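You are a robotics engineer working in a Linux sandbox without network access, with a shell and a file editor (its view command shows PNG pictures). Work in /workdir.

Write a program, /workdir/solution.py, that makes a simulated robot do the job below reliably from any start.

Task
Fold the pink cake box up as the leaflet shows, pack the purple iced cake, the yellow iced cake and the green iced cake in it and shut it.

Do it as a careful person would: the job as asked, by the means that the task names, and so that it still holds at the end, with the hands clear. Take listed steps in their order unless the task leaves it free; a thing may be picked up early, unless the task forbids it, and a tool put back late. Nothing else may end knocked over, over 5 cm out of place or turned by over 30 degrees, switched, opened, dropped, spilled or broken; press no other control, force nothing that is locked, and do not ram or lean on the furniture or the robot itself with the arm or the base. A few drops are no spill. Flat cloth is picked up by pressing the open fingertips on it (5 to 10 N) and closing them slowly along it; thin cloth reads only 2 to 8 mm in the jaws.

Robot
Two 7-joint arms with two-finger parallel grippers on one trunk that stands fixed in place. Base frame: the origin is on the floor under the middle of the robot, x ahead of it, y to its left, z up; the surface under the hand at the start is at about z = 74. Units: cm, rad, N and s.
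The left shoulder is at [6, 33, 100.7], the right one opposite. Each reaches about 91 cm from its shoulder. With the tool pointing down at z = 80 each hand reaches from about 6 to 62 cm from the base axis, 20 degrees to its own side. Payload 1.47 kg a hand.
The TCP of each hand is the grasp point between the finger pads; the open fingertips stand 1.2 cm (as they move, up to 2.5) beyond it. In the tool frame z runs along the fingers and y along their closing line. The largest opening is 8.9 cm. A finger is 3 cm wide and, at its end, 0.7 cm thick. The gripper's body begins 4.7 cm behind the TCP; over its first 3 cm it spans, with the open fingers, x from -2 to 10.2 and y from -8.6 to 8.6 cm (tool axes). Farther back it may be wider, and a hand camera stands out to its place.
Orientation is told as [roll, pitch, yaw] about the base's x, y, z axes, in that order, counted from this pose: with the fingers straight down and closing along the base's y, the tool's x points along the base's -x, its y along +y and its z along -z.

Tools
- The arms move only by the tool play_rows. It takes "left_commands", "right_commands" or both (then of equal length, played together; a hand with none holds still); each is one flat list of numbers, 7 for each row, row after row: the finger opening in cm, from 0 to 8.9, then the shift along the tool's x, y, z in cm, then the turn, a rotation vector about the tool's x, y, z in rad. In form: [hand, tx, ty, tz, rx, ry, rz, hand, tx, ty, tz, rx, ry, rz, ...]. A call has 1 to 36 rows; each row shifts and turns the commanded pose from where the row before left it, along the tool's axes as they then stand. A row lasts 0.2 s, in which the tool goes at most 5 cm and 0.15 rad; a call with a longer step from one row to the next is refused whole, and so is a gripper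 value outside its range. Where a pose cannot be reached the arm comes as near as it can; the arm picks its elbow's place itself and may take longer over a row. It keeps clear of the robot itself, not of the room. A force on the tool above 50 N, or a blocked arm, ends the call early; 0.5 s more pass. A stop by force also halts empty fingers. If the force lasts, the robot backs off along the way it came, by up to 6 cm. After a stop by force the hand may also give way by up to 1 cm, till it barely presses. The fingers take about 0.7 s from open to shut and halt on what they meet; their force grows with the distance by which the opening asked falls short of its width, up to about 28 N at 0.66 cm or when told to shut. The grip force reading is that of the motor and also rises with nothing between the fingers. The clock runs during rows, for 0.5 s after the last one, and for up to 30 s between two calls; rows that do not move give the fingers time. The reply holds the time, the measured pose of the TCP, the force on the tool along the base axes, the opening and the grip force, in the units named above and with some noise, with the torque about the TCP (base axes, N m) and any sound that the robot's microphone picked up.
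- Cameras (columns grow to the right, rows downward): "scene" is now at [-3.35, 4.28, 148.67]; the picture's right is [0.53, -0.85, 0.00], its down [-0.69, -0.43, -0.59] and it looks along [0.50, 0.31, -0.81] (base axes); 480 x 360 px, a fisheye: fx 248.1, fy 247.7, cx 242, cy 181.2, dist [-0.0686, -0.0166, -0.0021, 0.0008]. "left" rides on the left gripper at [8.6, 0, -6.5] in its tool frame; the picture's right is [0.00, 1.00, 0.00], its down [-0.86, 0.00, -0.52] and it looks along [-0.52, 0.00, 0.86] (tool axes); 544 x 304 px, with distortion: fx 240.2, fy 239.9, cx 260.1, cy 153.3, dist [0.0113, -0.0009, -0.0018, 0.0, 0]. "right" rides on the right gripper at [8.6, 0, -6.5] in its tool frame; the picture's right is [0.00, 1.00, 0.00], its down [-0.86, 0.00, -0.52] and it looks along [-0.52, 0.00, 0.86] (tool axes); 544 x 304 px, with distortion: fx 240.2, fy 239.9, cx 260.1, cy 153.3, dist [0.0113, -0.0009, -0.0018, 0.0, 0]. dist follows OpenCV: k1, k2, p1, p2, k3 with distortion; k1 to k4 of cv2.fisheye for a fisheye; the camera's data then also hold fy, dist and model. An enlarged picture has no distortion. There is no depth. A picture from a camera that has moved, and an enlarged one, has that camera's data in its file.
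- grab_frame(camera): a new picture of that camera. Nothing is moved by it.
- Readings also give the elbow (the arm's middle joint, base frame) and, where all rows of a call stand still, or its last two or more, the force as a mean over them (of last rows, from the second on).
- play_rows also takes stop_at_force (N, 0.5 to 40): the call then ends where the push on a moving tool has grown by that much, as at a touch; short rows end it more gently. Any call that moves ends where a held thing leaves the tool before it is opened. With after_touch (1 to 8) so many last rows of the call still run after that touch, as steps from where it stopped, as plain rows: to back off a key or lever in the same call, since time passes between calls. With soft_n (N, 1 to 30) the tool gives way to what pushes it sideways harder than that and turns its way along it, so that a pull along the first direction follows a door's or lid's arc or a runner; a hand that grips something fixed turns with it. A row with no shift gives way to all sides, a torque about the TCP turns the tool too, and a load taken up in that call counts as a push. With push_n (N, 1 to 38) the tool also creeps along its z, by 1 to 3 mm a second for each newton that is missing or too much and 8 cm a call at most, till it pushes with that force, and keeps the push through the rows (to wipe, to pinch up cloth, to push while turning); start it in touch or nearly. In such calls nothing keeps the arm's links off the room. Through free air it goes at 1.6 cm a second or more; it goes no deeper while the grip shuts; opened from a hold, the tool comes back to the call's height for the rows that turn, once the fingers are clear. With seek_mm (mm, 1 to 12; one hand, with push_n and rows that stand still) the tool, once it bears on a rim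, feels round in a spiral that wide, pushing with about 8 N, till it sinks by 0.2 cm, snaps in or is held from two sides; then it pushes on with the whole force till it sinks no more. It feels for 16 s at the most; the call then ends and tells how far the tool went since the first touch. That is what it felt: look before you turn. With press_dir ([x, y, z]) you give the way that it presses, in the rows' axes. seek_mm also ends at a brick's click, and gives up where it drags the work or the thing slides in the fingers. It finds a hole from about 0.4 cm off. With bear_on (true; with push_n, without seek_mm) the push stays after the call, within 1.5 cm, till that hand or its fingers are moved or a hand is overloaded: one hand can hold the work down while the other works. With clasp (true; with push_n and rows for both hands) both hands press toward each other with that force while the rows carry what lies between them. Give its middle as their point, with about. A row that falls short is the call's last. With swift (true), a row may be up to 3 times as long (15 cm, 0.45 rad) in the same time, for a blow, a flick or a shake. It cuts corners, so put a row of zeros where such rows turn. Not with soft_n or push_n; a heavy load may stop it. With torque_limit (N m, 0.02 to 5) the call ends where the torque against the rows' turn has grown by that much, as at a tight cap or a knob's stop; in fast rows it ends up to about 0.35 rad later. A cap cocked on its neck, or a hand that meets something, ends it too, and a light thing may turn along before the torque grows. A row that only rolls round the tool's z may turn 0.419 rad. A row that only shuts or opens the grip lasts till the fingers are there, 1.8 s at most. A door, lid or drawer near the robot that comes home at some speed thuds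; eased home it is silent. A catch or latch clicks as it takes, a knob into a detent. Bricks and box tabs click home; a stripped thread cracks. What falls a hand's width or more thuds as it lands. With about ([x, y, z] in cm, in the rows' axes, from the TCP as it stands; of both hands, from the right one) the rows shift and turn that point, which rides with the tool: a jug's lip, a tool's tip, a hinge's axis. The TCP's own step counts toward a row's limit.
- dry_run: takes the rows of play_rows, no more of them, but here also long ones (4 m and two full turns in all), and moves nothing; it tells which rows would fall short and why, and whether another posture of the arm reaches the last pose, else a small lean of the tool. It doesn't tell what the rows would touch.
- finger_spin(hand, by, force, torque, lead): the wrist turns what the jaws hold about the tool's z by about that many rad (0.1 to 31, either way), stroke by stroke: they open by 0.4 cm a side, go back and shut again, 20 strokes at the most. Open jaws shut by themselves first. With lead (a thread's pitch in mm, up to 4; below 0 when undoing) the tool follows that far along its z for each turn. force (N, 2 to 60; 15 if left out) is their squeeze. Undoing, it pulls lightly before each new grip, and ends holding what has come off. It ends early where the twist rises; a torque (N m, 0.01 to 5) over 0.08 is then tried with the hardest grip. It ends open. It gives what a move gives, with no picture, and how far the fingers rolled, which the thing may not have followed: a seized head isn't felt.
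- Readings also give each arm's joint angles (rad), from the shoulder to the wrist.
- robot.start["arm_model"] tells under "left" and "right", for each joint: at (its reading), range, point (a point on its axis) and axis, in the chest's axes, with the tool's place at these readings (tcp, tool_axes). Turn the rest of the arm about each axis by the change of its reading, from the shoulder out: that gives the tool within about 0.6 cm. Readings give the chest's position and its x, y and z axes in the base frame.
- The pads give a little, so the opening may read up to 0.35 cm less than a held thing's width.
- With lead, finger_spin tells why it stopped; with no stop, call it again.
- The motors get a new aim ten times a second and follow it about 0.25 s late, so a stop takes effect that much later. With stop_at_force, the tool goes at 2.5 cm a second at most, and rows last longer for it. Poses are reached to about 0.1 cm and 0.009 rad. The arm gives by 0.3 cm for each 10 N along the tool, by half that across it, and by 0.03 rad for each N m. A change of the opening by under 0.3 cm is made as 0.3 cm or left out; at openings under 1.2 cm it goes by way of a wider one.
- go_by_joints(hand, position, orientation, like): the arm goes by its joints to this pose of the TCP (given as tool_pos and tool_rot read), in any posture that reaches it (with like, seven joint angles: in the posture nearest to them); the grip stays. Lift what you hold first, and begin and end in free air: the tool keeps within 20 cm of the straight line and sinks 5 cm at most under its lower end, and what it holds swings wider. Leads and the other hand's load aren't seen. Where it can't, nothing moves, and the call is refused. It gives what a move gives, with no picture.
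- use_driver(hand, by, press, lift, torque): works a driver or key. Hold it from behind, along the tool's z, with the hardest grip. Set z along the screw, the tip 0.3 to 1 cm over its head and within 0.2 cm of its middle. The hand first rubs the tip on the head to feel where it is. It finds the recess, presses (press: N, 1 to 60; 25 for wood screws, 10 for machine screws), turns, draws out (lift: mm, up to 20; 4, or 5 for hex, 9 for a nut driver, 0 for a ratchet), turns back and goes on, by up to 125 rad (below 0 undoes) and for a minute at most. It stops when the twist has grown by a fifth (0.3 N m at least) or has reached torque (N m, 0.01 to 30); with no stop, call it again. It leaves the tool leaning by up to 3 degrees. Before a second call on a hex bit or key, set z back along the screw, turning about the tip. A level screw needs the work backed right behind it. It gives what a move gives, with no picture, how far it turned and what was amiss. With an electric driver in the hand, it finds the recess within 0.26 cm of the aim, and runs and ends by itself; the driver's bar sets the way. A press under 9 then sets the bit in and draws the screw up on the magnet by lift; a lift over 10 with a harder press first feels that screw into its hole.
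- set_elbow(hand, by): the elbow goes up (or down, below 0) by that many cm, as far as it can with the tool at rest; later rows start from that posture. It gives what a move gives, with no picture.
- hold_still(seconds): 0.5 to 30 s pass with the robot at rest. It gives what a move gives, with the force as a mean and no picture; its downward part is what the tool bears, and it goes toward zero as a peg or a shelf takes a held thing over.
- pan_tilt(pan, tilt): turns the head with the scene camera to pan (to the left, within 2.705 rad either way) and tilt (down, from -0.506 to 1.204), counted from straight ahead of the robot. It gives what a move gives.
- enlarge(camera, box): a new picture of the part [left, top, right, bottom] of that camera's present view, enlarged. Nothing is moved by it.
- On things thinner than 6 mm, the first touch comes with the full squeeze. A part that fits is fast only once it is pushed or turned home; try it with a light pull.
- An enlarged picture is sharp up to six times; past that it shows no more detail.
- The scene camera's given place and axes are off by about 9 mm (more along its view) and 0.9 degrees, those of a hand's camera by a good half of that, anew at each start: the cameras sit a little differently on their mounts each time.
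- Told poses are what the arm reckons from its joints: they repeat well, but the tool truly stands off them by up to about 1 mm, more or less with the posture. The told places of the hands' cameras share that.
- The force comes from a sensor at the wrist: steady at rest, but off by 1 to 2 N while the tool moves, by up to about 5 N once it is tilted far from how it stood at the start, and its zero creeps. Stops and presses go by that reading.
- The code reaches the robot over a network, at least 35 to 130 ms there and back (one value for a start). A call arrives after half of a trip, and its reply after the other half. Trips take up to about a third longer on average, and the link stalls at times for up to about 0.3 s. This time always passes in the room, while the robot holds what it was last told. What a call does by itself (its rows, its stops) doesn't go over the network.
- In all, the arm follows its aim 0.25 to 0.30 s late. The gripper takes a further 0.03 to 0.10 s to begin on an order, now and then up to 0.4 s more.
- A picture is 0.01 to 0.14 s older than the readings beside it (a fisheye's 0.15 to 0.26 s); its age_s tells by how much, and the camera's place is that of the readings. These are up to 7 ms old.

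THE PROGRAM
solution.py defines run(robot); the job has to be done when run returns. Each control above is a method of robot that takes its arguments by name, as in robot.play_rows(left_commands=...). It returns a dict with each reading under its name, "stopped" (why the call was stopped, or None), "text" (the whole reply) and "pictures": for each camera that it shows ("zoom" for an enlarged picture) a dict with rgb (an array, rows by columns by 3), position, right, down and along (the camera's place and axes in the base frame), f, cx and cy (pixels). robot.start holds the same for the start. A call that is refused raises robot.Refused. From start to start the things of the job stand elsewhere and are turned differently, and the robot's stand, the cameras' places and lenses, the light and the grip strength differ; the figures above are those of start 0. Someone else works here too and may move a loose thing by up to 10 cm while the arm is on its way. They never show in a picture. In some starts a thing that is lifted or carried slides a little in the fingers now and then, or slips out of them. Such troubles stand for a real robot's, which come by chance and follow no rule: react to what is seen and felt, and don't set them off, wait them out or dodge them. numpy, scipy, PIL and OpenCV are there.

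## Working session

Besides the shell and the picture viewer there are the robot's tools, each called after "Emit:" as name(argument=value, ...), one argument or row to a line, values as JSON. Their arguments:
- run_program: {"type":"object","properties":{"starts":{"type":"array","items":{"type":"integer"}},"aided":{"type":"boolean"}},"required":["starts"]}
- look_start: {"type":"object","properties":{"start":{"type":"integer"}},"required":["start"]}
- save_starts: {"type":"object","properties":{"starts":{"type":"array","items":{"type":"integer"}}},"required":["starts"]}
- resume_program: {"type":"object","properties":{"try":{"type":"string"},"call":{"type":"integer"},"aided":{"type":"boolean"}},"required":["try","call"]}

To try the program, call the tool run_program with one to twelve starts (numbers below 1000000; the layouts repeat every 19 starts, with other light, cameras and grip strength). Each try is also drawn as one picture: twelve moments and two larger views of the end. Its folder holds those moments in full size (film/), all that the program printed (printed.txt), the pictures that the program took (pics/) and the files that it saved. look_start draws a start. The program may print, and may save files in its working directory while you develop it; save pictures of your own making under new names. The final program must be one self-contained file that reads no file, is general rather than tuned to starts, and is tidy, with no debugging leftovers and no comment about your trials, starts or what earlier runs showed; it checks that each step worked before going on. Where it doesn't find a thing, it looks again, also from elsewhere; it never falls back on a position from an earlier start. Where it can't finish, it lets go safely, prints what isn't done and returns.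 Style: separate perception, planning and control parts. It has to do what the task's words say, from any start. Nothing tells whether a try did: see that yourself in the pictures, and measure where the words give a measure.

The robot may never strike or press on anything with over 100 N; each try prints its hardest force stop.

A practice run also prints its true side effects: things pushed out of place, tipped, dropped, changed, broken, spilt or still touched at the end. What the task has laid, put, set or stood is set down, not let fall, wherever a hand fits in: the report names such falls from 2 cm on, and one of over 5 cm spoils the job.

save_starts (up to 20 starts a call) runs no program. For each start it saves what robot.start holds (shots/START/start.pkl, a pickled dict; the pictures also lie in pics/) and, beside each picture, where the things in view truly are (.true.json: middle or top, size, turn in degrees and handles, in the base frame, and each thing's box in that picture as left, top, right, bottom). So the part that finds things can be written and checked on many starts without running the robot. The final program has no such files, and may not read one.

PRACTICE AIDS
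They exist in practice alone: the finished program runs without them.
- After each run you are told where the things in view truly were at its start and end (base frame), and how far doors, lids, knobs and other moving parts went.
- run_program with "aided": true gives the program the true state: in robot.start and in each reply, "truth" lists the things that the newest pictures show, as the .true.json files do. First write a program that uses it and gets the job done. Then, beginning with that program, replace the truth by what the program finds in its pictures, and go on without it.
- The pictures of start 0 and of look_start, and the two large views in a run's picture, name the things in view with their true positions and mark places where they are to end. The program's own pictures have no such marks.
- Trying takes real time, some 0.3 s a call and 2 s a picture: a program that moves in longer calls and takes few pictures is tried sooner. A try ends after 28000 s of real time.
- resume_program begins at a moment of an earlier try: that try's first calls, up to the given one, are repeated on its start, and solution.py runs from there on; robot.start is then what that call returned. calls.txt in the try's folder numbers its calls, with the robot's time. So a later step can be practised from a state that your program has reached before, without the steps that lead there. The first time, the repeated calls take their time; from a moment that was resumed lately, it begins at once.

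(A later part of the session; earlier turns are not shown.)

Emit:
run_program(
  starts=[10,17,31,34,32,33,26,27,30,37],
  aided=true,
)

```text
start 10: the program ran to its end; ended at 1065 s after 636 calls; force stops 0; side effects: none; picture: runs/062_start10/film.png
truly, at the start (base frame, cm): pink cake box middle [51.0, 17.8, 74.1], turned 81.0 degrees; purple iced cake middle [45.1, 37.3, 75.2], turned 34.0 degrees; pink cake box inside top [50.8, 17.8, 74.3], turned 81.0 degrees; yellow iced cake middle [57.9, 41.5, 75.2], turned -154.0 degrees; green iced cake middle [51.7, -2.2, 75.2], turned -20.0 degrees; pink cake box left side middle [49.3, 7.1, 74.1], turned to 0.0 degrees (shut 90.0, open 0.0); pink cake box left back ear middle [40.7, 8.5, 74.1], turned to 0.0 degrees (shut 90.0, open 0.0); pink cake box left front ear middle [58.3, 5.7, 74.1], turned to -0.0 degrees (shut 90.0, open 0.0); pink cake box right lid wing middle [35.4, 30.2, 74.1], turned to 0.0 degrees (shut 90.0, open 0.0); pink cake box left lid wing middle [32.3, 10.8, 74.1], turned to 0.0 degrees (shut 90.0, open 0.0); pink cake box back wall middle [42.3, 19.2, 74.1], turned to -0.0 degrees (shut 90.0, open 0.0); pink cake box right back ear middle [44.0, 29.8, 74.1], turned to 0.0 degrees (shut 90.0, open 0.0); pink cake box front wall middle [59.7, 16.4, 74.1], turned to -0.0 degrees (shut 90.0, open 0.0); pink cake box lid flap middle [26.3, 21.7, 74.1], turned to -0.0 degrees (shut 90.0, open 0.0); pink cake box wall top middle [62.2, 16.0, 74.1], turned to -0.0 degrees (shut 90.0, open 0.0); pink cake box lid middle [34.1, 20.5, 74.1], turned to -0.0 degrees (shut 90.0, open 0.0)
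truly, at the end (base frame, cm): pink cake box middle [48.4, 2.8, 74.1], turned 1.0 degrees; purple iced cake middle [43.6, 3.4, 75.5], turned 92.0 degrees; pink cake box inside top [48.4, 3.0, 74.3], turned 1.0 degrees; yellow iced cake middle [48.5, 3.4, 75.5], turned -88.0 degrees; napkin middle [58.0, -34.4, 75.9], its own corners [[56.6, -37.1, 74.0], [47.5, -32.7, 74.1], [56.8, -25.9, 74.6], [70.9, -41.5, 74.1]], 24% lying open; pink cake box wall top middle [48.5, -3.6, 78.5], turned to 82.1 degrees (shut 90.0, open 0.0); pink cake box front wall middle [48.5, -3.9, 76.3], turned to 89.4 degrees (shut 90.0, open 0.0); pink cake box left front ear middle [42.5, -3.6, 76.3], turned to 89.5 degrees (shut 90.0, open 0.0); pink cake box inner wall middle [48.5, -3.2, 76.4], turned to 96.9 degrees (shut 90.0, open 0.0); pink cake box lid flap middle [48.5, -2.7, 76.8], turned to 86.6 degrees (shut 90.0, open 0.0); pink cake box right front ear middle [54.4, -3.4, 76.3], turned to 89.5 degrees (shut 90.0, open 0.0); pink cake box back wall middle [48.2, 9.6, 76.3], turned to 87.0 degrees (shut 90.0, open 0.0); pink cake box left back ear middle [42.0, 9.0, 76.3], turned to 89.3 degrees (shut 90.0, open 0.0); pink cake box right back ear middle [54.5, 9.3, 76.3], turned to 89.3 degrees (shut 90.0, open 0.0); pink cake box lid middle [48.4, 3.5, 78.5], turned to 92.8 degrees (shut 90.0, open 0.0); pink cake box left lid wing middle [40.2, 3.1, 76.9], turned to 92.0 degrees (shut 90.0, open 0.0)
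truly, parts that move: pink cake box left side turns from 90 (shut) to 0 (open) degrees: 0 at the start, -0.2 to 146.5 on the way, 89.2 at the end; pink cake box left back ear turns from 90 (shut) to 0 (open) degrees: 0 at the start, -27.9 to 142.7 on the way, 89.3 at the end; pink cake box left front ear turns from 90 (shut) to 0 (open) degrees: -0 at the start, -27.9 to 148.1 on the way, 89.5 at the end; pink cake box right lid wing turns from 90 (shut) to 0 (open) degrees: 0 at the start, 0 to 158.2 on the way, 93.8 at the end; pink cake box left lid wing turns from 90 (shut) to 0 (open) degrees: 0 at the start, 0 to 155 on the way, 92 at the end; pink cake box back wall turns from 90 (shut) to 0 (open) degrees: -0 at the start, -0.2 to 90.6 on the way, 87 at the end; pink cake box right back ear turns from 90 (shut) to 0 (open) degrees: 0 at the start, -43.9 to 143.6 on the way, 89.3 at the end; pink cake box front wall turns from 90 (shut) to 0 (open) degrees: -0 at the start, -0 to 90.7 on the way, 89.4 at the end
The box is folded, packed and shut.
END [636 1065s] real 1137

start 17: the program ran to its end; ended at 1199 s after 709 calls; force stops 0; side effects: none; picture: runs/062_start17/film.png
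truly, at the start (base frame, cm): pink cake box middle [44.8, 14.5, 74.1], turned -73.0 degrees; purple iced cake middle [43.5, 38.5, 75.2], turned -122.0 degrees; pink cake box inside top [45.0, 14.5, 74.3], turned -73.0 degrees; yellow iced cake middle [35.3, 37.5, 75.2], turned -172.0 degrees; green iced cake middle [54.4, -7.2, 75.2], turned -18.0 degrees; pink cake box right front ear middle [39.4, 1.5, 74.1], turned to -0.0 degrees (shut 90.0, open 0.0); pink cake box front wall middle [36.4, 11.9, 74.1], turned to -0.0 degrees (shut 90.0, open 0.0); pink cake box right side middle [48.0, 4.1, 74.1], turned to 0.0 degrees (shut 90.0, open 0.0); pink cake box wall top middle [34.0, 11.2, 74.1], turned to -0.0 degrees (shut 90.0, open 0.0); pink cake box inner wall middle [31.7, 10.4, 74.1], turned to 0.0 degrees (shut 90.0, open 0.0); pink cake box right back ear middle [56.4, 6.8, 74.1], turned to 0.0 degrees (shut 90.0, open 0.0); pink cake box left side middle [41.7, 24.8, 74.1], turned to 0.0 degrees (shut 90.0, open 0.0); pink cake box left front ear middle [33.0, 22.1, 74.1], turned to -0.0 degrees (shut 90.0, open 0.0); pink cake box back wall middle [53.3, 17.1, 74.1], turned to -0.0 degrees (shut 90.0, open 0.0); pink cake box left back ear middle [50.0, 27.4, 74.1], turned to 0.0 degrees (shut 90.0, open 0.0); pink cake box right lid wing middle [64.3, 10.2, 74.1], turned to 0.0 degrees (shut 90.0, open 0.0)
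truly, at the end (base frame, cm): pink cake box middle [46.5, 3.4, 74.1], turned -13.0 degrees; purple iced cake middle [42.1, 5.2, 75.5], turned -103.0 degrees; pink cake box inside top [46.5, 3.5, 74.3], turned -13.0 degrees; yellow iced cake middle [47.0, 3.9, 75.5], turned -103.0 degrees; napkin middle [53.0, -34.4, 75.9], its own corners [[51.6, -37.1, 74.0], [42.5, -32.7, 74.1], [51.8, -25.9, 74.6], [65.9, -41.5, 74.1]], 24% lying open; pink cake box wall top middle [45.0, -2.8, 78.5], turned to 82.8 degrees (shut 90.0, open 0.0); pink cake box right front ear middle [50.8, -4.2, 76.3], turned to 89.5 degrees (shut 90.0, open 0.0); pink cake box front wall middle [45.0, -3.2, 76.3], turned to 89.4 degrees (shut 90.0, open 0.0); pink cake box inner wall middle [45.1, -2.5, 76.4], turned to 96.2 degrees (shut 90.0, open 0.0); pink cake box lid flap middle [45.2, -2.0, 76.5], turned to 85.8 degrees (shut 90.0, open 0.0); pink cake box left back ear middle [41.8, 11.0, 76.3], turned to 89.3 degrees (shut 90.0, open 0.0); pink cake box left front ear middle [39.2, -1.5, 76.3], turned to 89.5 degrees (shut 90.0, open 0.0); pink cake box back wall middle [48.0, 9.9, 76.3], turned to 87.1 degrees (shut 90.0, open 0.0); pink cake box right back ear middle [54.0, 8.1, 76.3], turned to 89.3 degrees (shut 90.0, open 0.0); pink cake box lid middle [46.6, 4.0, 78.4], turned to 93.8 degrees (shut 90.0, open 0.0); pink cake box right side middle [54.9, 1.4, 76.3], turned to 90.0 degrees (shut 90.0, open 0.0)
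truly, parts that move: pink cake box right front ear turns from 90 (shut) to 0 (open) degrees: -0 at the start, -45.2 to 144.2 on the way, 89.5 at the end; pink cake box front wall turns from 90 (shut) to 0 (open) degrees: -0 at the start, -0 to 90.7 on the way, 89.4 at the end; pink cake box right side turns from 90 (shut) to 0 (open) degrees: 0 at the start, -0.1 to 150.9 on the way, 90 at the end; pink cake box wall top turns from 90 (shut) to 0 (open) degrees: -0 at the start, -0.1 to 98.4 on the way, 82.8 at the end; pink cake box inner wall turns from 90 (shut) to 0 (open) degrees: 0 at the start, 0 to 109.3 on the way, 96.2 at the end; pink cake box right back ear turns from 90 (shut) to 0 (open) degrees: 0 at the start, -45.1 to 145.5 on the way, 89.3 at the end; pink cake box left side turns from 90 (shut) to 0 (open) degrees: 0 at the start, 0 to 149.9 on the way, 89.5 at the end; pink cake box left front ear turns from 90 (shut) to 0 (open) degrees: -0 at the start, -42.2 to 157.2 on the way, 89.5 at the end
Could not fold the far side: the edge slipped off the pad
Could not fold the far wing: the edge slipped off the pad
Could not fold the far wing: the edge slipped off the pad
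Could not fold the far wing: the edge slipped off the pad
The box is folded, packed and shut.
END [709 1199s] real 1276

start 31: the program ran to its end; ended at 876 s after 524 calls; force stops 0; side effects: none; picture: runs/062_start31/film.png
truly, at the start (base frame, cm): pink cake box middle [42.9, 19.6, 74.1], turned -128.0 degrees; purple iced cake middle [32.0, 46.2, 75.2], turned 37.0 degrees; pink cake box inside top [43.0, 19.4, 74.3], turned -128.0 degrees; yellow iced cake middle [50.1, 37.5, 75.2], turned -14.0 degrees; green iced cake middle [33.0, -1.6, 75.2], turned 155.0 degrees; pink cake box right back ear middle [43.0, 5.7, 74.1], turned to 0.0 degrees (shut 90.0, open 0.0); pink cake box inner wall middle [32.1, 28.1, 74.1], turned to 0.0 degrees (shut 90.0, open 0.0); pink cake box right lid wing middle [50.4, 1.1, 74.1], turned to 0.0 degrees (shut 90.0, open 0.0); pink cake box left front ear middle [42.5, 33.6, 74.1], turned to -0.0 degrees (shut 90.0, open 0.0); pink cake box wall top middle [34.0, 26.6, 74.1], turned to -0.0 degrees (shut 90.0, open 0.0); pink cake box back wall middle [49.8, 14.1, 74.1], turned to -0.0 degrees (shut 90.0, open 0.0); pink cake box lid middle [56.3, 8.9, 74.1], turned to -0.0 degrees (shut 90.0, open 0.0); pink cake box front wall middle [35.9, 25.0, 74.1], turned to -0.0 degrees (shut 90.0, open 0.0); pink cake box right side middle [36.1, 11.1, 74.1], turned to 0.0 degrees (shut 90.0, open 0.0); pink cake box lid flap middle [62.4, 4.0, 74.1], turned to 0.0 degrees (shut 90.0, open 0.0); pink cake box left side middle [49.6, 28.0, 74.1], turned to 0.0 degrees (shut 90.0, open 0.0)
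truly, at the end (base frame, cm): pink cake box middle [41.5, 8.2, 74.1], turned -3.0 degrees; purple iced cake middle [32.0, 46.2, 75.2], turned 37.0 degrees; pink cake box inside top [41.5, 8.4, 74.3], turned -3.0 degrees; yellow iced cake middle [50.1, 42.3, 75.2], turned -14.0 degrees; green iced cake middle [32.3, -14.6, 75.2], turned 156.0 degrees; pink cake box right back ear middle [48.1, 14.4, 76.4], turned to 85.5 degrees (shut 90.0, open 0.0); pink cake box left back ear middle [35.5, 15.3, 76.4], turned to 81.4 degrees (shut 90.0, open 0.0); pink cake box back wall middle [42.0, 17.1, 74.2], turned to 0.0 degrees (shut 90.0, open 0.0); pink cake box right side middle [50.2, 7.7, 76.3], turned to 87.8 degrees (shut 90.0, open 0.0); pink cake box left side middle [32.7, 8.7, 76.3], turned to 87.2 degrees (shut 90.0, open 0.0); pink cake box lid middle [42.4, 25.3, 74.2], turned to -0.0 degrees (shut 90.0, open 0.0); pink cake box inner wall middle [40.9, -1.3, 80.3], turned to 1.5 degrees (shut 90.0, open 0.0); pink cake box right front ear middle [47.1, 1.4, 76.4], turned to 85.5 degrees (shut 90.0, open 0.0); pink cake box left front ear middle [35.1, 2.3, 76.4], turned to 90.5 degrees (shut 90.0, open 0.0); pink cake box wall top middle [40.9, -1.1, 77.9], turned to 32.8 degrees (shut 90.0, open 0.0); pink cake box front wall middle [41.0, 0.2, 75.9], turned to 51.7 degrees (shut 90.0, open 0.0)
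truly, parts that move: pink cake box right back ear turns from 90 (shut) to 0 (open) degrees: 0 at the start, -40 to 144.9 on the way, 85.5 at the end; pink cake box inner wall turns from 90 (shut) to 0 (open) degrees: 0 at the start, -1.9 to 14.5 on the way, 1.5 at the end; pink cake box right lid wing turns from 90 (shut) to 0 (open) degrees: 0 at the start, 0 to 0.1 on the way, 0.1 at the end; pink cake box left front ear turns from 90 (shut) to 0 (open) degrees: -0 at the start, -27.9 to 152.4 on the way, 90.5 at the end; pink cake box wall top turns from 90 (shut) to 0 (open) degrees: -0 at the start, -0.1 to 81 on the way, 32.8 at the end; pink cake box back wall turns from 90 (shut) to 0 (open) degrees: -0 at the start, -0 to 0.3 on the way, 0 at the end; pink cake box lid turns from 90 (shut) to 0 (open) degrees: -0 at the start, -0.2 to -0 on the way, -0 at the end; pink cake box front wall turns from 90 (shut) to 0 (open) degrees: -0 at the start, -0 to 91.3 on the way, 51.7 at the end
Could not roll the inner wall over the ears: the wall jams
Could not roll the inner wall over the ears: the tabs did not click home
Could not roll the inner wall over the ears: the tabs did not click home
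Could not roll the inner wall over the ears: the tabs did not click home
Not done: roll the inner wall over the ears, fold the near wing, fold the far wing, fold the flap, raise the back wall, pack the purple cake, pack the yellow cake, pack the green cake, shut the lid
END [524 876s] real 962

start 34: the program ran to its end; ended at 1119 s after 660 calls; force stops 0; side effects: none; picture: runs/062_start34/film.png
truly, at the start (base frame, cm): pink cake box middle [55.6, 18.4, 74.1], turned -79.0 degrees; purple iced cake middle [52.5, 40.1, 75.2], turned -140.0 degrees; pink cake box inside top [55.8, 18.5, 74.3], turned -79.0 degrees; yellow iced cake middle [43.6, 43.1, 75.2], turned 116.0 degrees; green iced cake middle [69.0, -6.3, 75.2], turned -78.0 degrees; pink cake box right front ear middle [48.9, 6.1, 74.1], turned to -0.0 degrees (shut 90.0, open 0.0); pink cake box right side middle [57.7, 7.8, 74.1], turned to 0.0 degrees (shut 90.0, open 0.0); pink cake box wall top middle [44.5, 16.2, 74.1], turned to -0.0 degrees (shut 90.0, open 0.0); pink cake box inner wall middle [42.1, 15.7, 74.1], turned to 0.0 degrees (shut 90.0, open 0.0); pink cake box front wall middle [46.9, 16.7, 74.1], turned to -0.0 degrees (shut 90.0, open 0.0); pink cake box right back ear middle [66.3, 9.6, 74.1], turned to 0.0 degrees (shut 90.0, open 0.0); pink cake box left front ear middle [44.6, 27.2, 74.1], turned to -0.0 degrees (shut 90.0, open 0.0); pink cake box back wall middle [64.3, 20.2, 74.1], turned to -0.0 degrees (shut 90.0, open 0.0); pink cake box left side middle [53.5, 29.0, 74.1], turned to 0.0 degrees (shut 90.0, open 0.0); pink cake box right lid wing middle [74.6, 12.2, 74.1], turned to 0.0 degrees (shut 90.0, open 0.0); pink cake box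 left back ear middle [62.1, 30.7, 74.1], turned to 0.0 degrees (shut 90.0, open 0.0)
truly, at the end (base frame, cm): pink cake box middle [50.4, 2.7, 74.1], turned -4.0 degrees; purple iced cake middle [45.8, 3.6, 75.5], turned -95.0 degrees; pink cake box inside top [50.4, 2.9, 74.3], turned -4.0 degrees; yellow iced cake middle [50.4, 3.3, 75.5], turned 89.0 degrees; pink cake box wall top middle [49.9, -3.6, 78.5], turned to 82.1 degrees (shut 90.0, open 0.0); napkin middle [63.0, -34.4, 75.9], its own corners [[61.6, -37.1, 74.0], [52.5, -32.7, 74.1], [61.8, -25.9, 74.6], [75.9, -41.5, 74.1]], 24% lying open; pink cake box front wall middle [49.9, -3.9, 76.3], turned to 89.4 degrees (shut 90.0, open 0.0); pink cake box left front ear middle [44.0, -3.1, 76.3], turned to 89.5 degrees (shut 90.0, open 0.0); pink cake box inner wall middle [49.9, -3.2, 76.4], turned to 96.9 degrees (shut 90.0, open 0.0); pink cake box lid flap middle [50.0, -2.8, 76.5], turned to 85.8 degrees (shut 90.0, open 0.0); pink cake box right front ear middle [55.8, -4.1, 76.3], turned to 89.6 degrees (shut 90.0, open 0.0); pink cake box left back ear middle [44.7, 9.5, 76.3], turned to 89.3 degrees (shut 90.0, open 0.0); pink cake box back wall middle [50.9, 9.5, 76.3], turned to 87.1 degrees (shut 90.0, open 0.0); pink cake box right back ear middle [57.0, 8.6, 76.3], turned to 89.4 degrees (shut 90.0, open 0.0); pink cake box lid middle [50.4, 3.4, 78.3], turned to 93.8 degrees (shut 90.0, open 0.0); pink cake box left side middle [41.7, 3.4, 76.3], turned to 89.5 degrees (shut 90.0, open 0.0)
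truly, parts that move: pink cake box right front ear turns from 90 (shut) to 0 (open) degrees: -0 at the start, -65.9 to 146.2 on the way, 89.6 at the end; pink cake box right side turns from 90 (shut) to 0 (open) degrees: 0 at the start, -0.1 to 156.9 on the way, 90.9 at the end; pink cake box wall top turns from 90 (shut) to 0 (open) degrees: -0 at the start, -0.2 to 98.4 on the way, 82.1 at the end; pink cake box inner wall turns from 90 (shut) to 0 (open) degrees: 0 at the start, 0 to 109.1 on the way, 96.9 at the end; pink cake box front wall turns from 90 (shut) to 0 (open) degrees: -0 at the start, -0 to 90.6 on the way, 89.4 at the end; pink cake box right back ear turns from 90 (shut) to 0 (open) degrees: 0 at the start, -65.8 to 145.1 on the way, 89.4 at the end; pink cake box left front ear turns from 90 (shut) to 0 (open) degrees: -0 at the start, -35.5 to 149 on the way, 89.5 at the end; pink cake box back wall turns from 90 (shut) to 0 (open) degrees: -0 at the start, -0.3 to 90.6 on the way, 87.1 at the end
The box is folded, packed and shut.
END [660 1119s] real 1131

start 32: the program ran to its end; ended at 1047 s after 617 calls; force stops 0; side effects: none; picture: runs/062_start32/film.png
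truly, at the start (base frame, cm): pink cake box middle [41.3, 20.3, 74.1], turned -64.0 degrees; purple iced cake middle [33.2, 47.2, 75.2], turned -1.0 degrees; pink cake box inside top [41.5, 20.3, 74.3], turned -64.0 degrees; yellow iced cake middle [45.8, 44.2, 75.2], turned -77.0 degrees; green iced cake middle [39.3, -2.4, 75.2], turned 12.0 degrees; pink cake box left side middle [36.5, 30.0, 74.1], turned to 0.0 degrees (shut 90.0, open 0.0); pink cake box left front ear middle [28.4, 25.9, 74.1], turned to -0.0 degrees (shut 90.0, open 0.0); pink cake box left back ear middle [44.4, 33.8, 74.1], turned to 0.0 degrees (shut 90.0, open 0.0); pink cake box right side middle [46.1, 10.6, 74.1], turned to 0.0 degrees (shut 90.0, open 0.0); pink cake box right front ear middle [38.0, 6.6, 74.1], turned to -0.0 degrees (shut 90.0, open 0.0); pink cake box front wall middle [33.4, 16.3, 74.1], turned to -0.0 degrees (shut 90.0, open 0.0); pink cake box wall top middle [31.2, 15.2, 74.1], turned to -0.0 degrees (shut 90.0, open 0.0); pink cake box right back ear middle [54.0, 14.5, 74.1], turned to 0.0 degrees (shut 90.0, open 0.0); pink cake box inner wall middle [29.0, 14.2, 74.1], turned to 0.0 degrees (shut 90.0, open 0.0); pink cake box left lid wing middle [52.5, 36.8, 74.1], turned to 0.0 degrees (shut 90.0, open 0.0); pink cake box back wall middle [49.2, 24.2, 74.1], turned to -0.0 degrees (shut 90.0, open 0.0)
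truly, at the end (base frame, cm): pink cake box middle [46.2, 7.5, 74.1], turned -4.0 degrees; purple iced cake middle [41.6, 8.4, 75.5], turned 87.0 degrees; pink cake box inside top [46.3, 7.7, 74.3], turned -4.0 degrees; yellow iced cake middle [46.3, 8.0, 75.5], turned -92.0 degrees; green iced cake middle [51.3, 7.7, 75.5], turned 86.0 degrees; napkin middle [53.0, -29.4, 75.9], its own corners [[51.6, -32.1, 74.0], [42.5, -27.7, 74.1], [51.8, -20.9, 74.6], [65.9, -36.5, 74.1]], 24% lying open; pink cake box wall top middle [45.8, 1.2, 78.5], turned to 81.9 degrees (shut 90.0, open 0.0); pink cake box front wall middle [45.8, 0.9, 76.3], turned to 89.4 degrees (shut 90.0, open 0.0); pink cake box inner wall middle [45.9, 1.6, 76.4], turned to 97.0 degrees (shut 90.0, open 0.0); pink cake box lid flap middle [45.9, 2.0, 76.8], turned to 86.7 degrees (shut 90.0, open 0.0); pink cake box left front ear middle [39.9, 1.6, 76.3], turned to 89.5 degrees (shut 90.0, open 0.0); pink cake box right front ear middle [51.7, 0.8, 76.3], turned to 89.6 degrees (shut 90.0, open 0.0); pink cake box back wall middle [46.7, 14.3, 76.3], turned to 87.0 degrees (shut 90.0, open 0.0); pink cake box left back ear middle [40.4, 14.3, 76.3], turned to 89.3 degrees (shut 90.0, open 0.0); pink cake box right back ear middle [52.8, 13.5, 76.3], turned to 89.4 degrees (shut 90.0, open 0.0); pink cake box lid middle [46.3, 8.3, 78.5], turned to 92.7 degrees (shut 90.0, open 0.0)
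truly, parts that move: pink cake box left side turns from 90 (shut) to 0 (open) degrees: 0 at the start, 0 to 148.6 on the way, 89.7 at the end; pink cake box left front ear turns from 90 (shut) to 0 (open) degrees: -0 at the start, -36.8 to 144.5 on the way, 89.5 at the end; pink cake box left back ear turns from 90 (shut) to 0 (open) degrees: 0 at the start, -36.8 to 145.9 on the way, 89.3 at the end; pink cake box right side turns from 90 (shut) to 0 (open) degrees: 0 at the start, -0.2 to 155.9 on the way, 90.6 at the end; pink cake box right front ear turns from 90 (shut) to 0 (open) degrees: -0 at the start, -62.5 to 149.5 on the way, 89.6 at the end; pink cake box front wall turns from 90 (shut) to 0 (open) degrees: -0 at the start, -0 to 90.7 on the way, 89.4 at the end; pink cake box wall top turns from 90 (shut) to 0 (open) degrees: -0 at the start, -0.1 to 98.4 on the way, 81.9 at the end; pink cake box right back ear turns from 90 (shut) to 0 (open) degrees: 0 at the start, -62.4 to 143.9 on the way, 89.4 at the end
The box is folded, packed and shut.
END [617 1047s] real 1065

start 33: the program ran to its end; ended at 1282 s after 768 calls; force stops 0; side effects: none; picture: runs/062_start33/film.png
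truly, at the start (base frame, cm): pink cake box middle [37.5, 25.9, 74.1], turned -86.0 degrees; purple iced cake middle [40.3, 52.4, 75.2], turned 107.0 degrees; pink cake box inside top [37.7, 26.0, 74.3], turned -86.0 degrees; yellow iced cake middle [51.7, 46.0, 75.2], turned 41.0 degrees; green iced cake middle [36.5, 5.6, 75.2], turned 130.0 degrees; pink cake box left back ear middle [45.4, 37.4, 74.1], turned to 0.0 degrees (shut 90.0, open 0.0); pink cake box right back ear middle [47.1, 15.9, 74.1], turned to 0.0 degrees (shut 90.0, open 0.0); pink cake box left lid wing middle [54.1, 37.1, 74.1], turned to 0.0 degrees (shut 90.0, open 0.0); pink cake box left side middle [36.7, 36.7, 74.1], turned to 0.0 degrees (shut 90.0, open 0.0); pink cake box right side middle [38.4, 15.2, 74.1], turned to 0.0 degrees (shut 90.0, open 0.0); pink cake box right lid wing middle [55.6, 17.5, 74.1], turned to 0.0 degrees (shut 90.0, open 0.0); pink cake box right front ear middle [29.4, 14.5, 74.1], turned to -0.0 degrees (shut 90.0, open 0.0); pink cake box back wall middle [46.3, 26.6, 74.1], turned to -0.0 degrees (shut 90.0, open 0.0); pink cake box left front ear middle [27.7, 36.0, 74.1], turned to -0.0 degrees (shut 90.0, open 0.0); pink cake box lid middle [54.6, 27.3, 74.1], turned to -0.0 degrees (shut 90.0, open 0.0); pink cake box lid flap middle [62.4, 27.9, 74.1], turned to 0.0 degrees (shut 90.0, open 0.0)
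truly, at the end (base frame, cm): pink cake box middle [47.6, 12.3, 74.1], turned -5.0 degrees; purple iced cake middle [42.9, 13.2, 75.5], turned 85.0 degrees; pink cake box inside top [47.6, 12.4, 74.3], turned -5.0 degrees; yellow iced cake middle [47.7, 12.8, 75.5], turned 83.0 degrees; green iced cake middle [52.4, 12.3, 75.5], turned 84.0 degrees; napkin middle [53.0, -24.4, 75.9], its own corners [[51.6, -27.1, 74.0], [42.5, -22.7, 74.1], [51.8, -15.9, 74.6], [65.9, -31.5, 74.1]], 24% lying open; pink cake box wall top middle [47.0, 5.9, 78.5], turned to 81.8 degrees (shut 90.0, open 0.0); pink cake box front wall middle [47.0, 5.6, 76.3], turned to 89.4 degrees (shut 90.0, open 0.0); pink cake box inner wall middle [47.0, 6.3, 76.4], turned to 97.2 degrees (shut 90.0, open 0.0); pink cake box lid flap middle [47.1, 6.8, 76.6], turned to 85.9 degrees (shut 90.0, open 0.0); pink cake box right front ear middle [52.9, 5.4, 76.3], turned to 89.5 degrees (shut 90.0, open 0.0); pink cake box left front ear middle [41.1, 6.5, 76.3], turned to 89.5 degrees (shut 90.0, open 0.0); pink cake box left back ear middle [41.9, 19.2, 76.3], turned to 89.3 degrees (shut 90.0, open 0.0); pink cake box back wall middle [48.2, 19.0, 76.3], turned to 87.1 degrees (shut 90.0, open 0.0); pink cake box right back ear middle [54.3, 18.0, 76.3], turned to 89.3 degrees (shut 90.0, open 0.0); pink cake box lid middle [47.6, 13.0, 78.4], turned to 93.6 degrees (shut 90.0, open 0.0)
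truly, parts that move: pink cake box left back ear turns from 90 (shut) to 0 (open) degrees: 0 at the start, -33.5 to 142.4 on the way, 89.3 at the end; pink cake box right back ear turns from 90 (shut) to 0 (open) degrees: 0 at the start, -41.2 to 145.2 on the way, 89.3 at the end; pink cake box left lid wing turns from 90 (shut) to 0 (open) degrees: 0 at the start, 0 to 154.5 on the way, 91.5 at the end; pink cake box left side turns from 90 (shut) to 0 (open) degrees: 0 at the start, 0 to 147.9 on the way, 89.4 at the end; pink cake box right side turns from 90 (shut) to 0 (open) degrees: 0 at the start, -0.3 to 149.8 on the way, 89.6 at the end; pink cake box right lid wing turns from 90 (shut) to 0 (open) degrees: 0 at the start, 0 to 157.8 on the way, 93.6 at the end; pink cake box right front ear turns from 90 (shut) to 0 (open) degrees: -0 at the start, -41.2 to 144.1 on the way, 89.5 at the end; pink cake box back wall turns from 90 (shut) to 0 (open) degrees: -0 at the start, -0.3 to 90.6 on the way, 87.1 at the end
Could not fold the far wing: the edge slipped off the pad
Could not fold the far wing: the edge slipped off the pad
Could not fold the far wing: the edge slipped off the pad
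Could not pack the green cake: stopped in row 5 (right hand): the held thing left the tool; the commanded pose is now the measured one
The box is folded, packed and shut.
END [768 1282s] real 1261

start 26: the program ran to its end; ended at 1219 s after 707 calls; force stops 0; side effects: none; picture: runs/062_start26/film.png
truly, at the start (base frame, cm): pink cake box middle [53.2, 15.5, 74.1], turned -72.0 degrees; purple iced cake middle [59.4, 37.0, 75.2], turned 134.0 degrees; pink cake box inside top [53.4, 15.5, 74.3], turned -72.0 degrees; yellow iced cake middle [51.4, 46.8, 75.2], turned -32.0 degrees; green iced cake middle [58.5, -3.6, 75.2], turned 144.0 degrees; pink cake box right front ear middle [48.0, 2.4, 74.1], turned to -0.0 degrees (shut 90.0, open 0.0); pink cake box left front ear middle [41.3, 22.9, 74.1], turned to -0.0 degrees (shut 90.0, open 0.0); pink cake box left side middle [49.9, 25.8, 74.1], turned to 0.0 degrees (shut 90.0, open 0.0); pink cake box right side middle [56.6, 5.2, 74.1], turned to 0.0 degrees (shut 90.0, open 0.0); pink cake box inner wall middle [40.1, 11.2, 74.1], turned to 0.0 degrees (shut 90.0, open 0.0); pink cake box wall top middle [42.5, 12.0, 74.1], turned to -0.0 degrees (shut 90.0, open 0.0); pink cake box front wall middle [44.8, 12.7, 74.1], turned to -0.0 degrees (shut 90.0, open 0.0); pink cake box left back ear middle [58.2, 28.4, 74.1], turned to 0.0 degrees (shut 90.0, open 0.0); pink cake box right back ear middle [64.9, 7.9, 74.1], turned to 0.0 degrees (shut 90.0, open 0.0); pink cake box back wall middle [61.6, 18.2, 74.1], turned to -0.0 degrees (shut 90.0, open 0.0); pink cake box left lid wing middle [66.7, 30.2, 74.1], turned to 0.0 degrees (shut 90.0, open 0.0)
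truly, at the end (base frame, cm): pink cake box middle [50.1, 7.6, 74.1], turned -1.0 degrees; purple iced cake middle [45.1, 8.2, 75.5], turned 89.0 degrees; pink cake box inside top [50.1, 7.7, 74.3], turned -1.0 degrees; yellow iced cake middle [50.0, 8.1, 75.5], turned -89.0 degrees; pink cake box wall top middle [50.0, 1.2, 78.5], turned to 82.4 degrees (shut 90.0, open 0.0); napkin middle [63.1, -29.4, 75.9], its own corners [[61.6, -32.1, 74.0], [52.6, -27.7, 74.1], [61.8, -20.9, 74.6], [75.9, -36.4, 74.1]], 24% lying open; pink cake box front wall middle [50.0, 0.9, 76.3], turned to 89.4 degrees (shut 90.0, open 0.0); pink cake box left front ear middle [44.0, 1.3, 76.3], turned to 89.5 degrees (shut 90.0, open 0.0); pink cake box inner wall middle [50.0, 1.6, 76.4], turned to 96.6 degrees (shut 90.0, open 0.0); pink cake box lid flap middle [50.0, 2.1, 76.5], turned to 85.6 degrees (shut 90.0, open 0.0); pink cake box right front ear middle [55.9, 1.1, 76.3], turned to 89.6 degrees (shut 90.0, open 0.0); pink cake box back wall middle [50.2, 14.3, 76.3], turned to 87.1 degrees (shut 90.0, open 0.0); pink cake box left back ear middle [43.9, 14.0, 76.3], turned to 89.3 degrees (shut 90.0, open 0.0); pink cake box right back ear middle [56.4, 13.8, 76.3], turned to 89.4 degrees (shut 90.0, open 0.0); pink cake box lid middle [50.1, 8.3, 78.3], turned to 93.9 degrees (shut 90.0, open 0.0); pink cake box left side middle [41.4, 7.7, 76.3], turned to 89.9 degrees (shut 90.0, open 0.0)
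truly, parts that move: pink cake box right front ear turns from 90 (shut) to 0 (open) degrees: -0 at the start, -64.4 to 149.8 on the way, 89.6 at the end; pink cake box left front ear turns from 90 (shut) to 0 (open) degrees: -0 at the start, -46.8 to 146.7 on the way, 89.5 at the end; pink cake box left side turns from 90 (shut) to 0 (open) degrees: 0 at the start, 0 to 151.1 on the way, 89.9 at the end; pink cake box right side turns from 90 (shut) to 0 (open) degrees: 0 at the start, 0 to 156.5 on the way, 90.1 at the end; pink cake box inner wall turns from 90 (shut) to 0 (open) degrees: 0 at the start, 0 to 109.8 on the way, 96.6 at the end; pink cake box wall top turns from 90 (shut) to 0 (open) degrees: -0 at the start, -0.1 to 98.6 on the way, 82.4 at the end; pink cake box front wall turns from 90 (shut) to 0 (open) degrees: -0 at the start, -0.1 to 90.7 on the way, 89.4 at the end; pink cake box left back ear turns from 90 (shut) to 0 (open) degrees: 0 at the start, -46.7 to 145.9 on the way, 89.3 at the end
Could not fold the far wing: the edge slipped off the pad
The box is folded, packed and shut.
END [707 1219s] real 1273

start 27: the program ran to its end; ended at 999 s after 594 calls; force stops 0; side effects: none; picture: runs/062_start27/film.png
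truly, at the start (base frame, cm): pink cake box middle [51.7, 14.4, 74.1], turned -103.0 degrees; purple iced cake middle [44.4, 38.2, 75.2], turned -76.0 degrees; pink cake box inside top [51.9, 14.3, 74.3], turned -103.0 degrees; yellow iced cake middle [59.0, 35.3, 75.2], turned -174.0 degrees; green iced cake middle [45.9, -7.0, 75.2], turned 127.0 degrees; pink cake box left front ear middle [45.3, 26.9, 74.1], turned to -0.0 degrees (shut 90.0, open 0.0); pink cake box inner wall middle [38.3, 17.4, 74.1], turned to -0.0 degrees (shut 90.0, open 0.0); pink cake box wall top middle [40.7, 16.9, 74.1], turned to -0.0 degrees (shut 90.0, open 0.0); pink cake box front wall middle [43.1, 16.3, 74.1], turned to -0.0 degrees (shut 90.0, open 0.0); pink cake box left side middle [54.1, 24.9, 74.1], turned to 0.0 degrees (shut 90.0, open 0.0); pink cake box right front ear middle [40.5, 5.8, 74.1], turned to -0.0 degrees (shut 90.0, open 0.0); pink cake box right side middle [49.3, 3.8, 74.1], turned to 0.0 degrees (shut 90.0, open 0.0); pink cake box right back ear middle [57.9, 1.9, 74.1], turned to 0.0 degrees (shut 90.0, open 0.0); pink cake box left back ear middle [62.6, 23.0, 74.2], turned to 0.0 degrees (shut 90.0, open 0.0); pink cake box back wall middle [60.3, 12.4, 74.1], turned to -0.0 degrees (shut 90.0, open 0.0); pink cake box right lid wing middle [66.5, 1.0, 74.2], turned to 0.0 degrees (shut 90.0, open 0.0)
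truly, at the end (base frame, cm): pink cake box middle [46.8, 2.3, 74.1], turned -4.0 degrees; purple iced cake middle [42.0, 3.2, 75.5], turned -95.0 degrees; pink cake box inside top [46.8, 2.5, 74.3], turned -4.0 degrees; yellow iced cake middle [46.9, 2.8, 75.5], turned -96.0 degrees; green iced cake middle [51.6, 2.4, 75.5], turned 86.0 degrees; napkin middle [58.1, -34.4, 75.9], its own corners [[56.6, -37.1, 74.0], [47.6, -32.7, 74.1], [56.8, -25.9, 74.6], [70.9, -41.4, 74.1]], 24% lying open; pink cake box wall top middle [46.4, -4.0, 78.5], turned to 83.5 degrees (shut 90.0, open 0.0); pink cake box front wall middle [46.3, -4.4, 76.3], turned to 89.3 degrees (shut 90.0, open 0.0); pink cake box inner wall middle [46.4, -3.6, 76.4], turned to 95.5 degrees (shut 90.0, open 0.0); pink cake box lid flap middle [46.4, -3.2, 76.6], turned to 85.9 degrees (shut 90.0, open 0.0); pink cake box left front ear middle [40.4, -3.6, 76.3], turned to 89.5 degrees (shut 90.0, open 0.0); pink cake box right front ear middle [52.3, -4.5, 76.3], turned to 89.5 degrees (shut 90.0, open 0.0); pink cake box left back ear middle [41.1, 9.1, 76.3], turned to 89.3 degrees (shut 90.0, open 0.0); pink cake box back wall middle [47.3, 9.1, 76.3], turned to 87.1 degrees (shut 90.0, open 0.0); pink cake box right back ear middle [53.5, 8.2, 76.3], turned to 89.3 degrees (shut 90.0, open 0.0); pink cake box lid middle [46.9, 3.0, 78.4], turned to 93.6 degrees (shut 90.0, open 0.0)
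truly, parts that move: pink cake box left front ear turns from 90 (shut) to 0 (open) degrees: -0 at the start, -37.5 to 149.8 on the way, 89.5 at the end; pink cake box inner wall turns from 90 (shut) to 0 (open) degrees: -0 at the start, -0 to 109.4 on the way, 95.5 at the end; pink cake box wall top turns from 90 (shut) to 0 (open) degrees: -0 at the start, -0 to 98.3 on the way, 83.5 at the end; pink cake box front wall turns from 90 (shut) to 0 (open) degrees: -0 at the start, -0 to 90.6 on the way, 89.3 at the end; pink cake box left side turns from 90 (shut) to 0 (open) degrees: 0 at the start, 0 to 148.8 on the way, 89.6 at the end; pink cake box right front ear turns from 90 (shut) to 0 (open) degrees: -0 at the start, -57.9 to 145.7 on the way, 89.5 at the end; pink cake box right side turns from 90 (shut) to 0 (open) degrees: 0 at the start, -0.3 to 154.5 on the way, 89.9 at the end; pink cake box right back ear turns from 90 (shut) to 0 (open) degrees: 0 at the start, -57.8 to 143.8 on the way, 89.3 at the end
The box is folded, packed and shut.
END [594 999s] real 1025

start 30: the program ran to its end; ended at 1295 s after 796 calls; force stops 0; side effects: none; picture: runs/062_start30/film.png
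truly, at the start (base frame, cm): pink cake box middle [50.9, 24.0, 74.1], turned -99.0 degrees; purple iced cake middle [38.5, 48.1, 75.2], turned -17.0 degrees; pink cake box inside top [51.1, 24.0, 74.3], turned -99.0 degrees; yellow iced cake middle [61.6, 47.1, 75.2], turned 119.0 degrees; green iced cake middle [41.3, 7.2, 75.2], turned 170.0 degrees; pink cake box right side middle [49.3, 13.4, 74.1], turned to 0.0 degrees (shut 90.0, open 0.0); pink cake box right front ear middle [40.3, 14.8, 74.1], turned to -0.0 degrees (shut 90.0, open 0.0); pink cake box right back ear middle [57.9, 12.0, 74.1], turned to 0.0 degrees (shut 90.0, open 0.0); pink cake box front wall middle [42.2, 25.4, 74.1], turned to -0.0 degrees (shut 90.0, open 0.0); pink cake box right lid wing middle [66.6, 11.7, 74.1], turned to 0.0 degrees (shut 90.0, open 0.0); pink cake box wall top middle [39.7, 25.8, 74.1], turned to -0.0 degrees (shut 90.0, open 0.0); pink cake box back wall middle [59.6, 22.7, 74.1], turned to -0.0 degrees (shut 90.0, open 0.0); pink cake box inner wall middle [37.3, 26.2, 74.1], turned to 0.0 degrees (shut 90.0, open 0.0); pink cake box left front ear middle [43.6, 36.1, 74.1], turned to -0.0 degrees (shut 90.0, open 0.0); pink cake box lid middle [67.8, 21.4, 74.1], turned to -0.0 degrees (shut 90.0, open 0.0); pink cake box left side middle [52.6, 34.7, 74.1], turned to 0.0 degrees (shut 90.0, open 0.0)
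truly, at the end (base frame, cm): pink cake box middle [47.6, 14.5, 74.1], turned 2.0 degrees; pink cake box inside top [47.6, 14.7, 74.3], turned 2.0 degrees; yellow iced cake middle [47.8, 15.3, 75.5], turned 85.0 degrees; green iced cake middle [52.2, 15.6, 75.5], turned 92.0 degrees; napkin middle [58.1, -24.4, 75.9], its own corners [[56.6, -27.1, 74.0], [47.6, -22.7, 74.1], [56.8, -15.9, 74.6], [70.9, -31.4, 74.1]], 24% lying open; pink cake box wall top middle [47.8, 8.2, 78.5], turned to 82.8 degrees (shut 90.0, open 0.0); pink cake box left front ear middle [41.9, 7.9, 76.3], turned to 89.5 degrees (shut 90.0, open 0.0); pink cake box front wall middle [47.9, 7.8, 76.3], turned to 89.4 degrees (shut 90.0, open 0.0); pink cake box inner wall middle [47.8, 8.5, 76.4], turned to 96.2 degrees (shut 90.0, open 0.0); pink cake box lid flap middle [47.8, 9.0, 76.5], turned to 85.6 degrees (shut 90.0, open 0.0); pink cake box right front ear middle [53.8, 8.4, 76.3], turned to 89.5 degrees (shut 90.0, open 0.0); pink cake box back wall middle [47.3, 21.3, 76.3], turned to 87.1 degrees (shut 90.0, open 0.0); pink cake box left back ear middle [41.1, 20.6, 76.3], turned to 89.3 degrees (shut 90.0, open 0.0); pink cake box right back ear middle [53.5, 21.1, 76.3], turned to 89.3 degrees (shut 90.0, open 0.0); pink cake box lid middle [47.6, 15.2, 78.3], turned to 93.9 degrees (shut 90.0, open 0.0); pink cake box left side middle [38.9, 14.2, 76.3], turned to 89.6 degrees (shut 90.0, open 0.0)
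truly, parts that move: pink cake box right side turns from 90 (shut) to 0 (open) degrees: 0 at the start, -0.2 to 151.1 on the way, 89.7 at the end; pink cake box right front ear turns from 90 (shut) to 0 (open) degrees: -0 at the start, -46 to 152.3 on the way, 89.5 at the end; pink cake box right back ear turns from 90 (shut) to 0 (open) degrees: 0 at the start, -45.9 to 142.7 on the way, 89.3 at the end; pink cake box front wall turns from 90 (shut) to 0 (open) degrees: -0 at the start, -0 to 91 on the way, 89.4 at the end; pink cake box right lid wing turns from 90 (shut) to 0 (open) degrees: 0 at the start, 0 to 160.7 on the way, 95.4 at the end; pink cake box wall top turns from 90 (shut) to 0 (open) degrees: -0 at the start, -0.1 to 98.2 on the way, 82.8 at the end; pink cake box back wall turns from 90 (shut) to 0 (open) degrees: -0 at the start, -0.3 to 90.6 on the way, 87.1 at the end; pink cake box inner wall turns from 90 (shut) to 0 (open) degrees: 0 at the start, 0 to 108.6 on the way, 96.2 at the end
Could not fold the far side: the edge slipped off the pad
Could not fold the far wing: the edge slipped off the pad
Could not fold the far wing: the edge slipped off the pad
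Could not fold the far wing: the edge slipped off the pad
Could not pack the yellow cake: stopped in row 5 (left hand): the held thing left the tool; the commanded pose is now the measured one
The box is folded, packed and shut.
END [796 1295s] real 1295

start 37: the program ran to its end; ended at 1086 s after 637 calls; force stops 0; side effects: none; picture: runs/062_start37/film.png
truly, at the start (base frame, cm): pink cake box middle [47.5, 12.4, 74.1], turned -70.0 degrees; purple iced cake middle [45.3, 31.1, 75.2], turned -51.0 degrees; pink cake box inside top [47.7, 12.4, 74.3], turned -70.0 degrees; yellow iced cake middle [38.7, 41.1, 75.2], turned -82.0 degrees; green iced cake middle [50.7, -7.1, 75.2], turned -174.0 degrees; pink cake box right front ear middle [42.8, -0.9, 74.1], turned to -0.0 degrees (shut 90.0, open 0.0); pink cake box inner wall middle [34.6, 7.6, 74.1], turned to 0.0 degrees (shut 90.0, open 0.0); pink cake box wall top middle [36.9, 8.5, 74.1], turned to -0.0 degrees (shut 90.0, open 0.0); pink cake box right side middle [51.3, 2.2, 74.1], turned to 0.0 degrees (shut 90.0, open 0.0); pink cake box front wall middle [39.2, 9.3, 74.1], turned to -0.0 degrees (shut 90.0, open 0.0); pink cake box left back ear middle [52.1, 25.5, 74.1], turned to 0.0 degrees (shut 90.0, open 0.0); pink cake box left side middle [43.8, 22.5, 74.1], turned to 0.0 degrees (shut 90.0, open 0.0); pink cake box left lid wing middle [60.5, 27.5, 74.1], turned to 0.0 degrees (shut 90.0, open 0.0); pink cake box left front ear middle [35.3, 19.4, 74.1], turned to -0.0 degrees (shut 90.0, open 0.0); pink cake box right back ear middle [59.5, 5.2, 74.1], turned to 0.0 degrees (shut 90.0, open 0.0); pink cake box back wall middle [55.8, 15.4, 74.1], turned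 to -0.0 degrees (shut 90.0, open 0.0)
truly, at the end (base frame, cm): pink cake box middle [47.6, 2.6, 74.1], turned -4.0 degrees; purple iced cake middle [43.0, 3.5, 75.5], turned -95.0 degrees; pink cake box inside top [47.7, 2.8, 74.3], turned -4.0 degrees; yellow iced cake middle [47.7, 3.2, 75.5], turned -91.0 degrees; napkin middle [53.0, -34.4, 75.9], its own corners [[51.6, -37.1, 74.0], [42.5, -32.7, 74.1], [51.8, -25.9, 74.6], [65.9, -41.5, 74.1]], 24% lying open; pink cake box wall top middle [47.2, -3.8, 78.5], turned to 82.0 degrees (shut 90.0, open 0.0); pink cake box front wall middle [47.2, -4.1, 76.3], turned to 89.4 degrees (shut 90.0, open 0.0); pink cake box inner wall middle [47.3, -3.4, 76.4], turned to 97.0 degrees (shut 90.0, open 0.0); pink cake box left front ear middle [41.3, -3.4, 76.3], turned to 89.5 degrees (shut 90.0, open 0.0); pink cake box lid flap middle [47.3, -2.9, 76.6], turned to 85.8 degrees (shut 90.0, open 0.0); pink cake box right front ear middle [53.2, -4.1, 76.3], turned to 89.5 degrees (shut 90.0, open 0.0); pink cake box back wall middle [48.1, 9.3, 76.3], turned to 87.1 degrees (shut 90.0, open 0.0); pink cake box left back ear middle [41.8, 9.3, 76.3], turned to 89.3 degrees (shut 90.0, open 0.0); pink cake box right back ear middle [54.2, 8.5, 76.3], turned to 89.3 degrees (shut 90.0, open 0.0); pink cake box lid middle [47.7, 3.3, 78.4], turned to 93.7 degrees (shut 90.0, open 0.0); pink cake box left side middle [39.0, 3.1, 76.3], turned to 89.6 degrees (shut 90.0, open 0.0)
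truly, parts that move: pink cake box right front ear turns from 90 (shut) to 0 (open) degrees: -0 at the start, -51.1 to 148.9 on the way, 89.5 at the end; pink cake box inner wall turns from 90 (shut) to 0 (open) degrees: 0 at the start, 0 to 109.4 on the way, 97 at the end; pink cake box wall top turns from 90 (shut) to 0 (open) degrees: -0 at the start, -0.1 to 98.3 on the way, 82 at the end; pink cake box right side turns from 90 (shut) to 0 (open) degrees: 0 at the start, -0.1 to 152.6 on the way, 89.8 at the end; pink cake box front wall turns from 90 (shut) to 0 (open) degrees: -0 at the start, -0 to 90.6 on the way, 89.4 at the end; pink cake box left back ear turns from 90 (shut) to 0 (open) degrees: 0 at the start, -38.6 to 142.9 on the way, 89.3 at the end; pink cake box left side turns from 90 (shut) to 0 (open) degrees: 0 at the start, 0 to 149 on the way, 89.6 at the end; pink cake box left lid wing turns from 90 (shut) to 0 (open) degrees: 0 at the start, 0 to 156.1 on the way, 92.8 at the end
The box is folded, packed and shut.
END [637 1086s] real 1086
```

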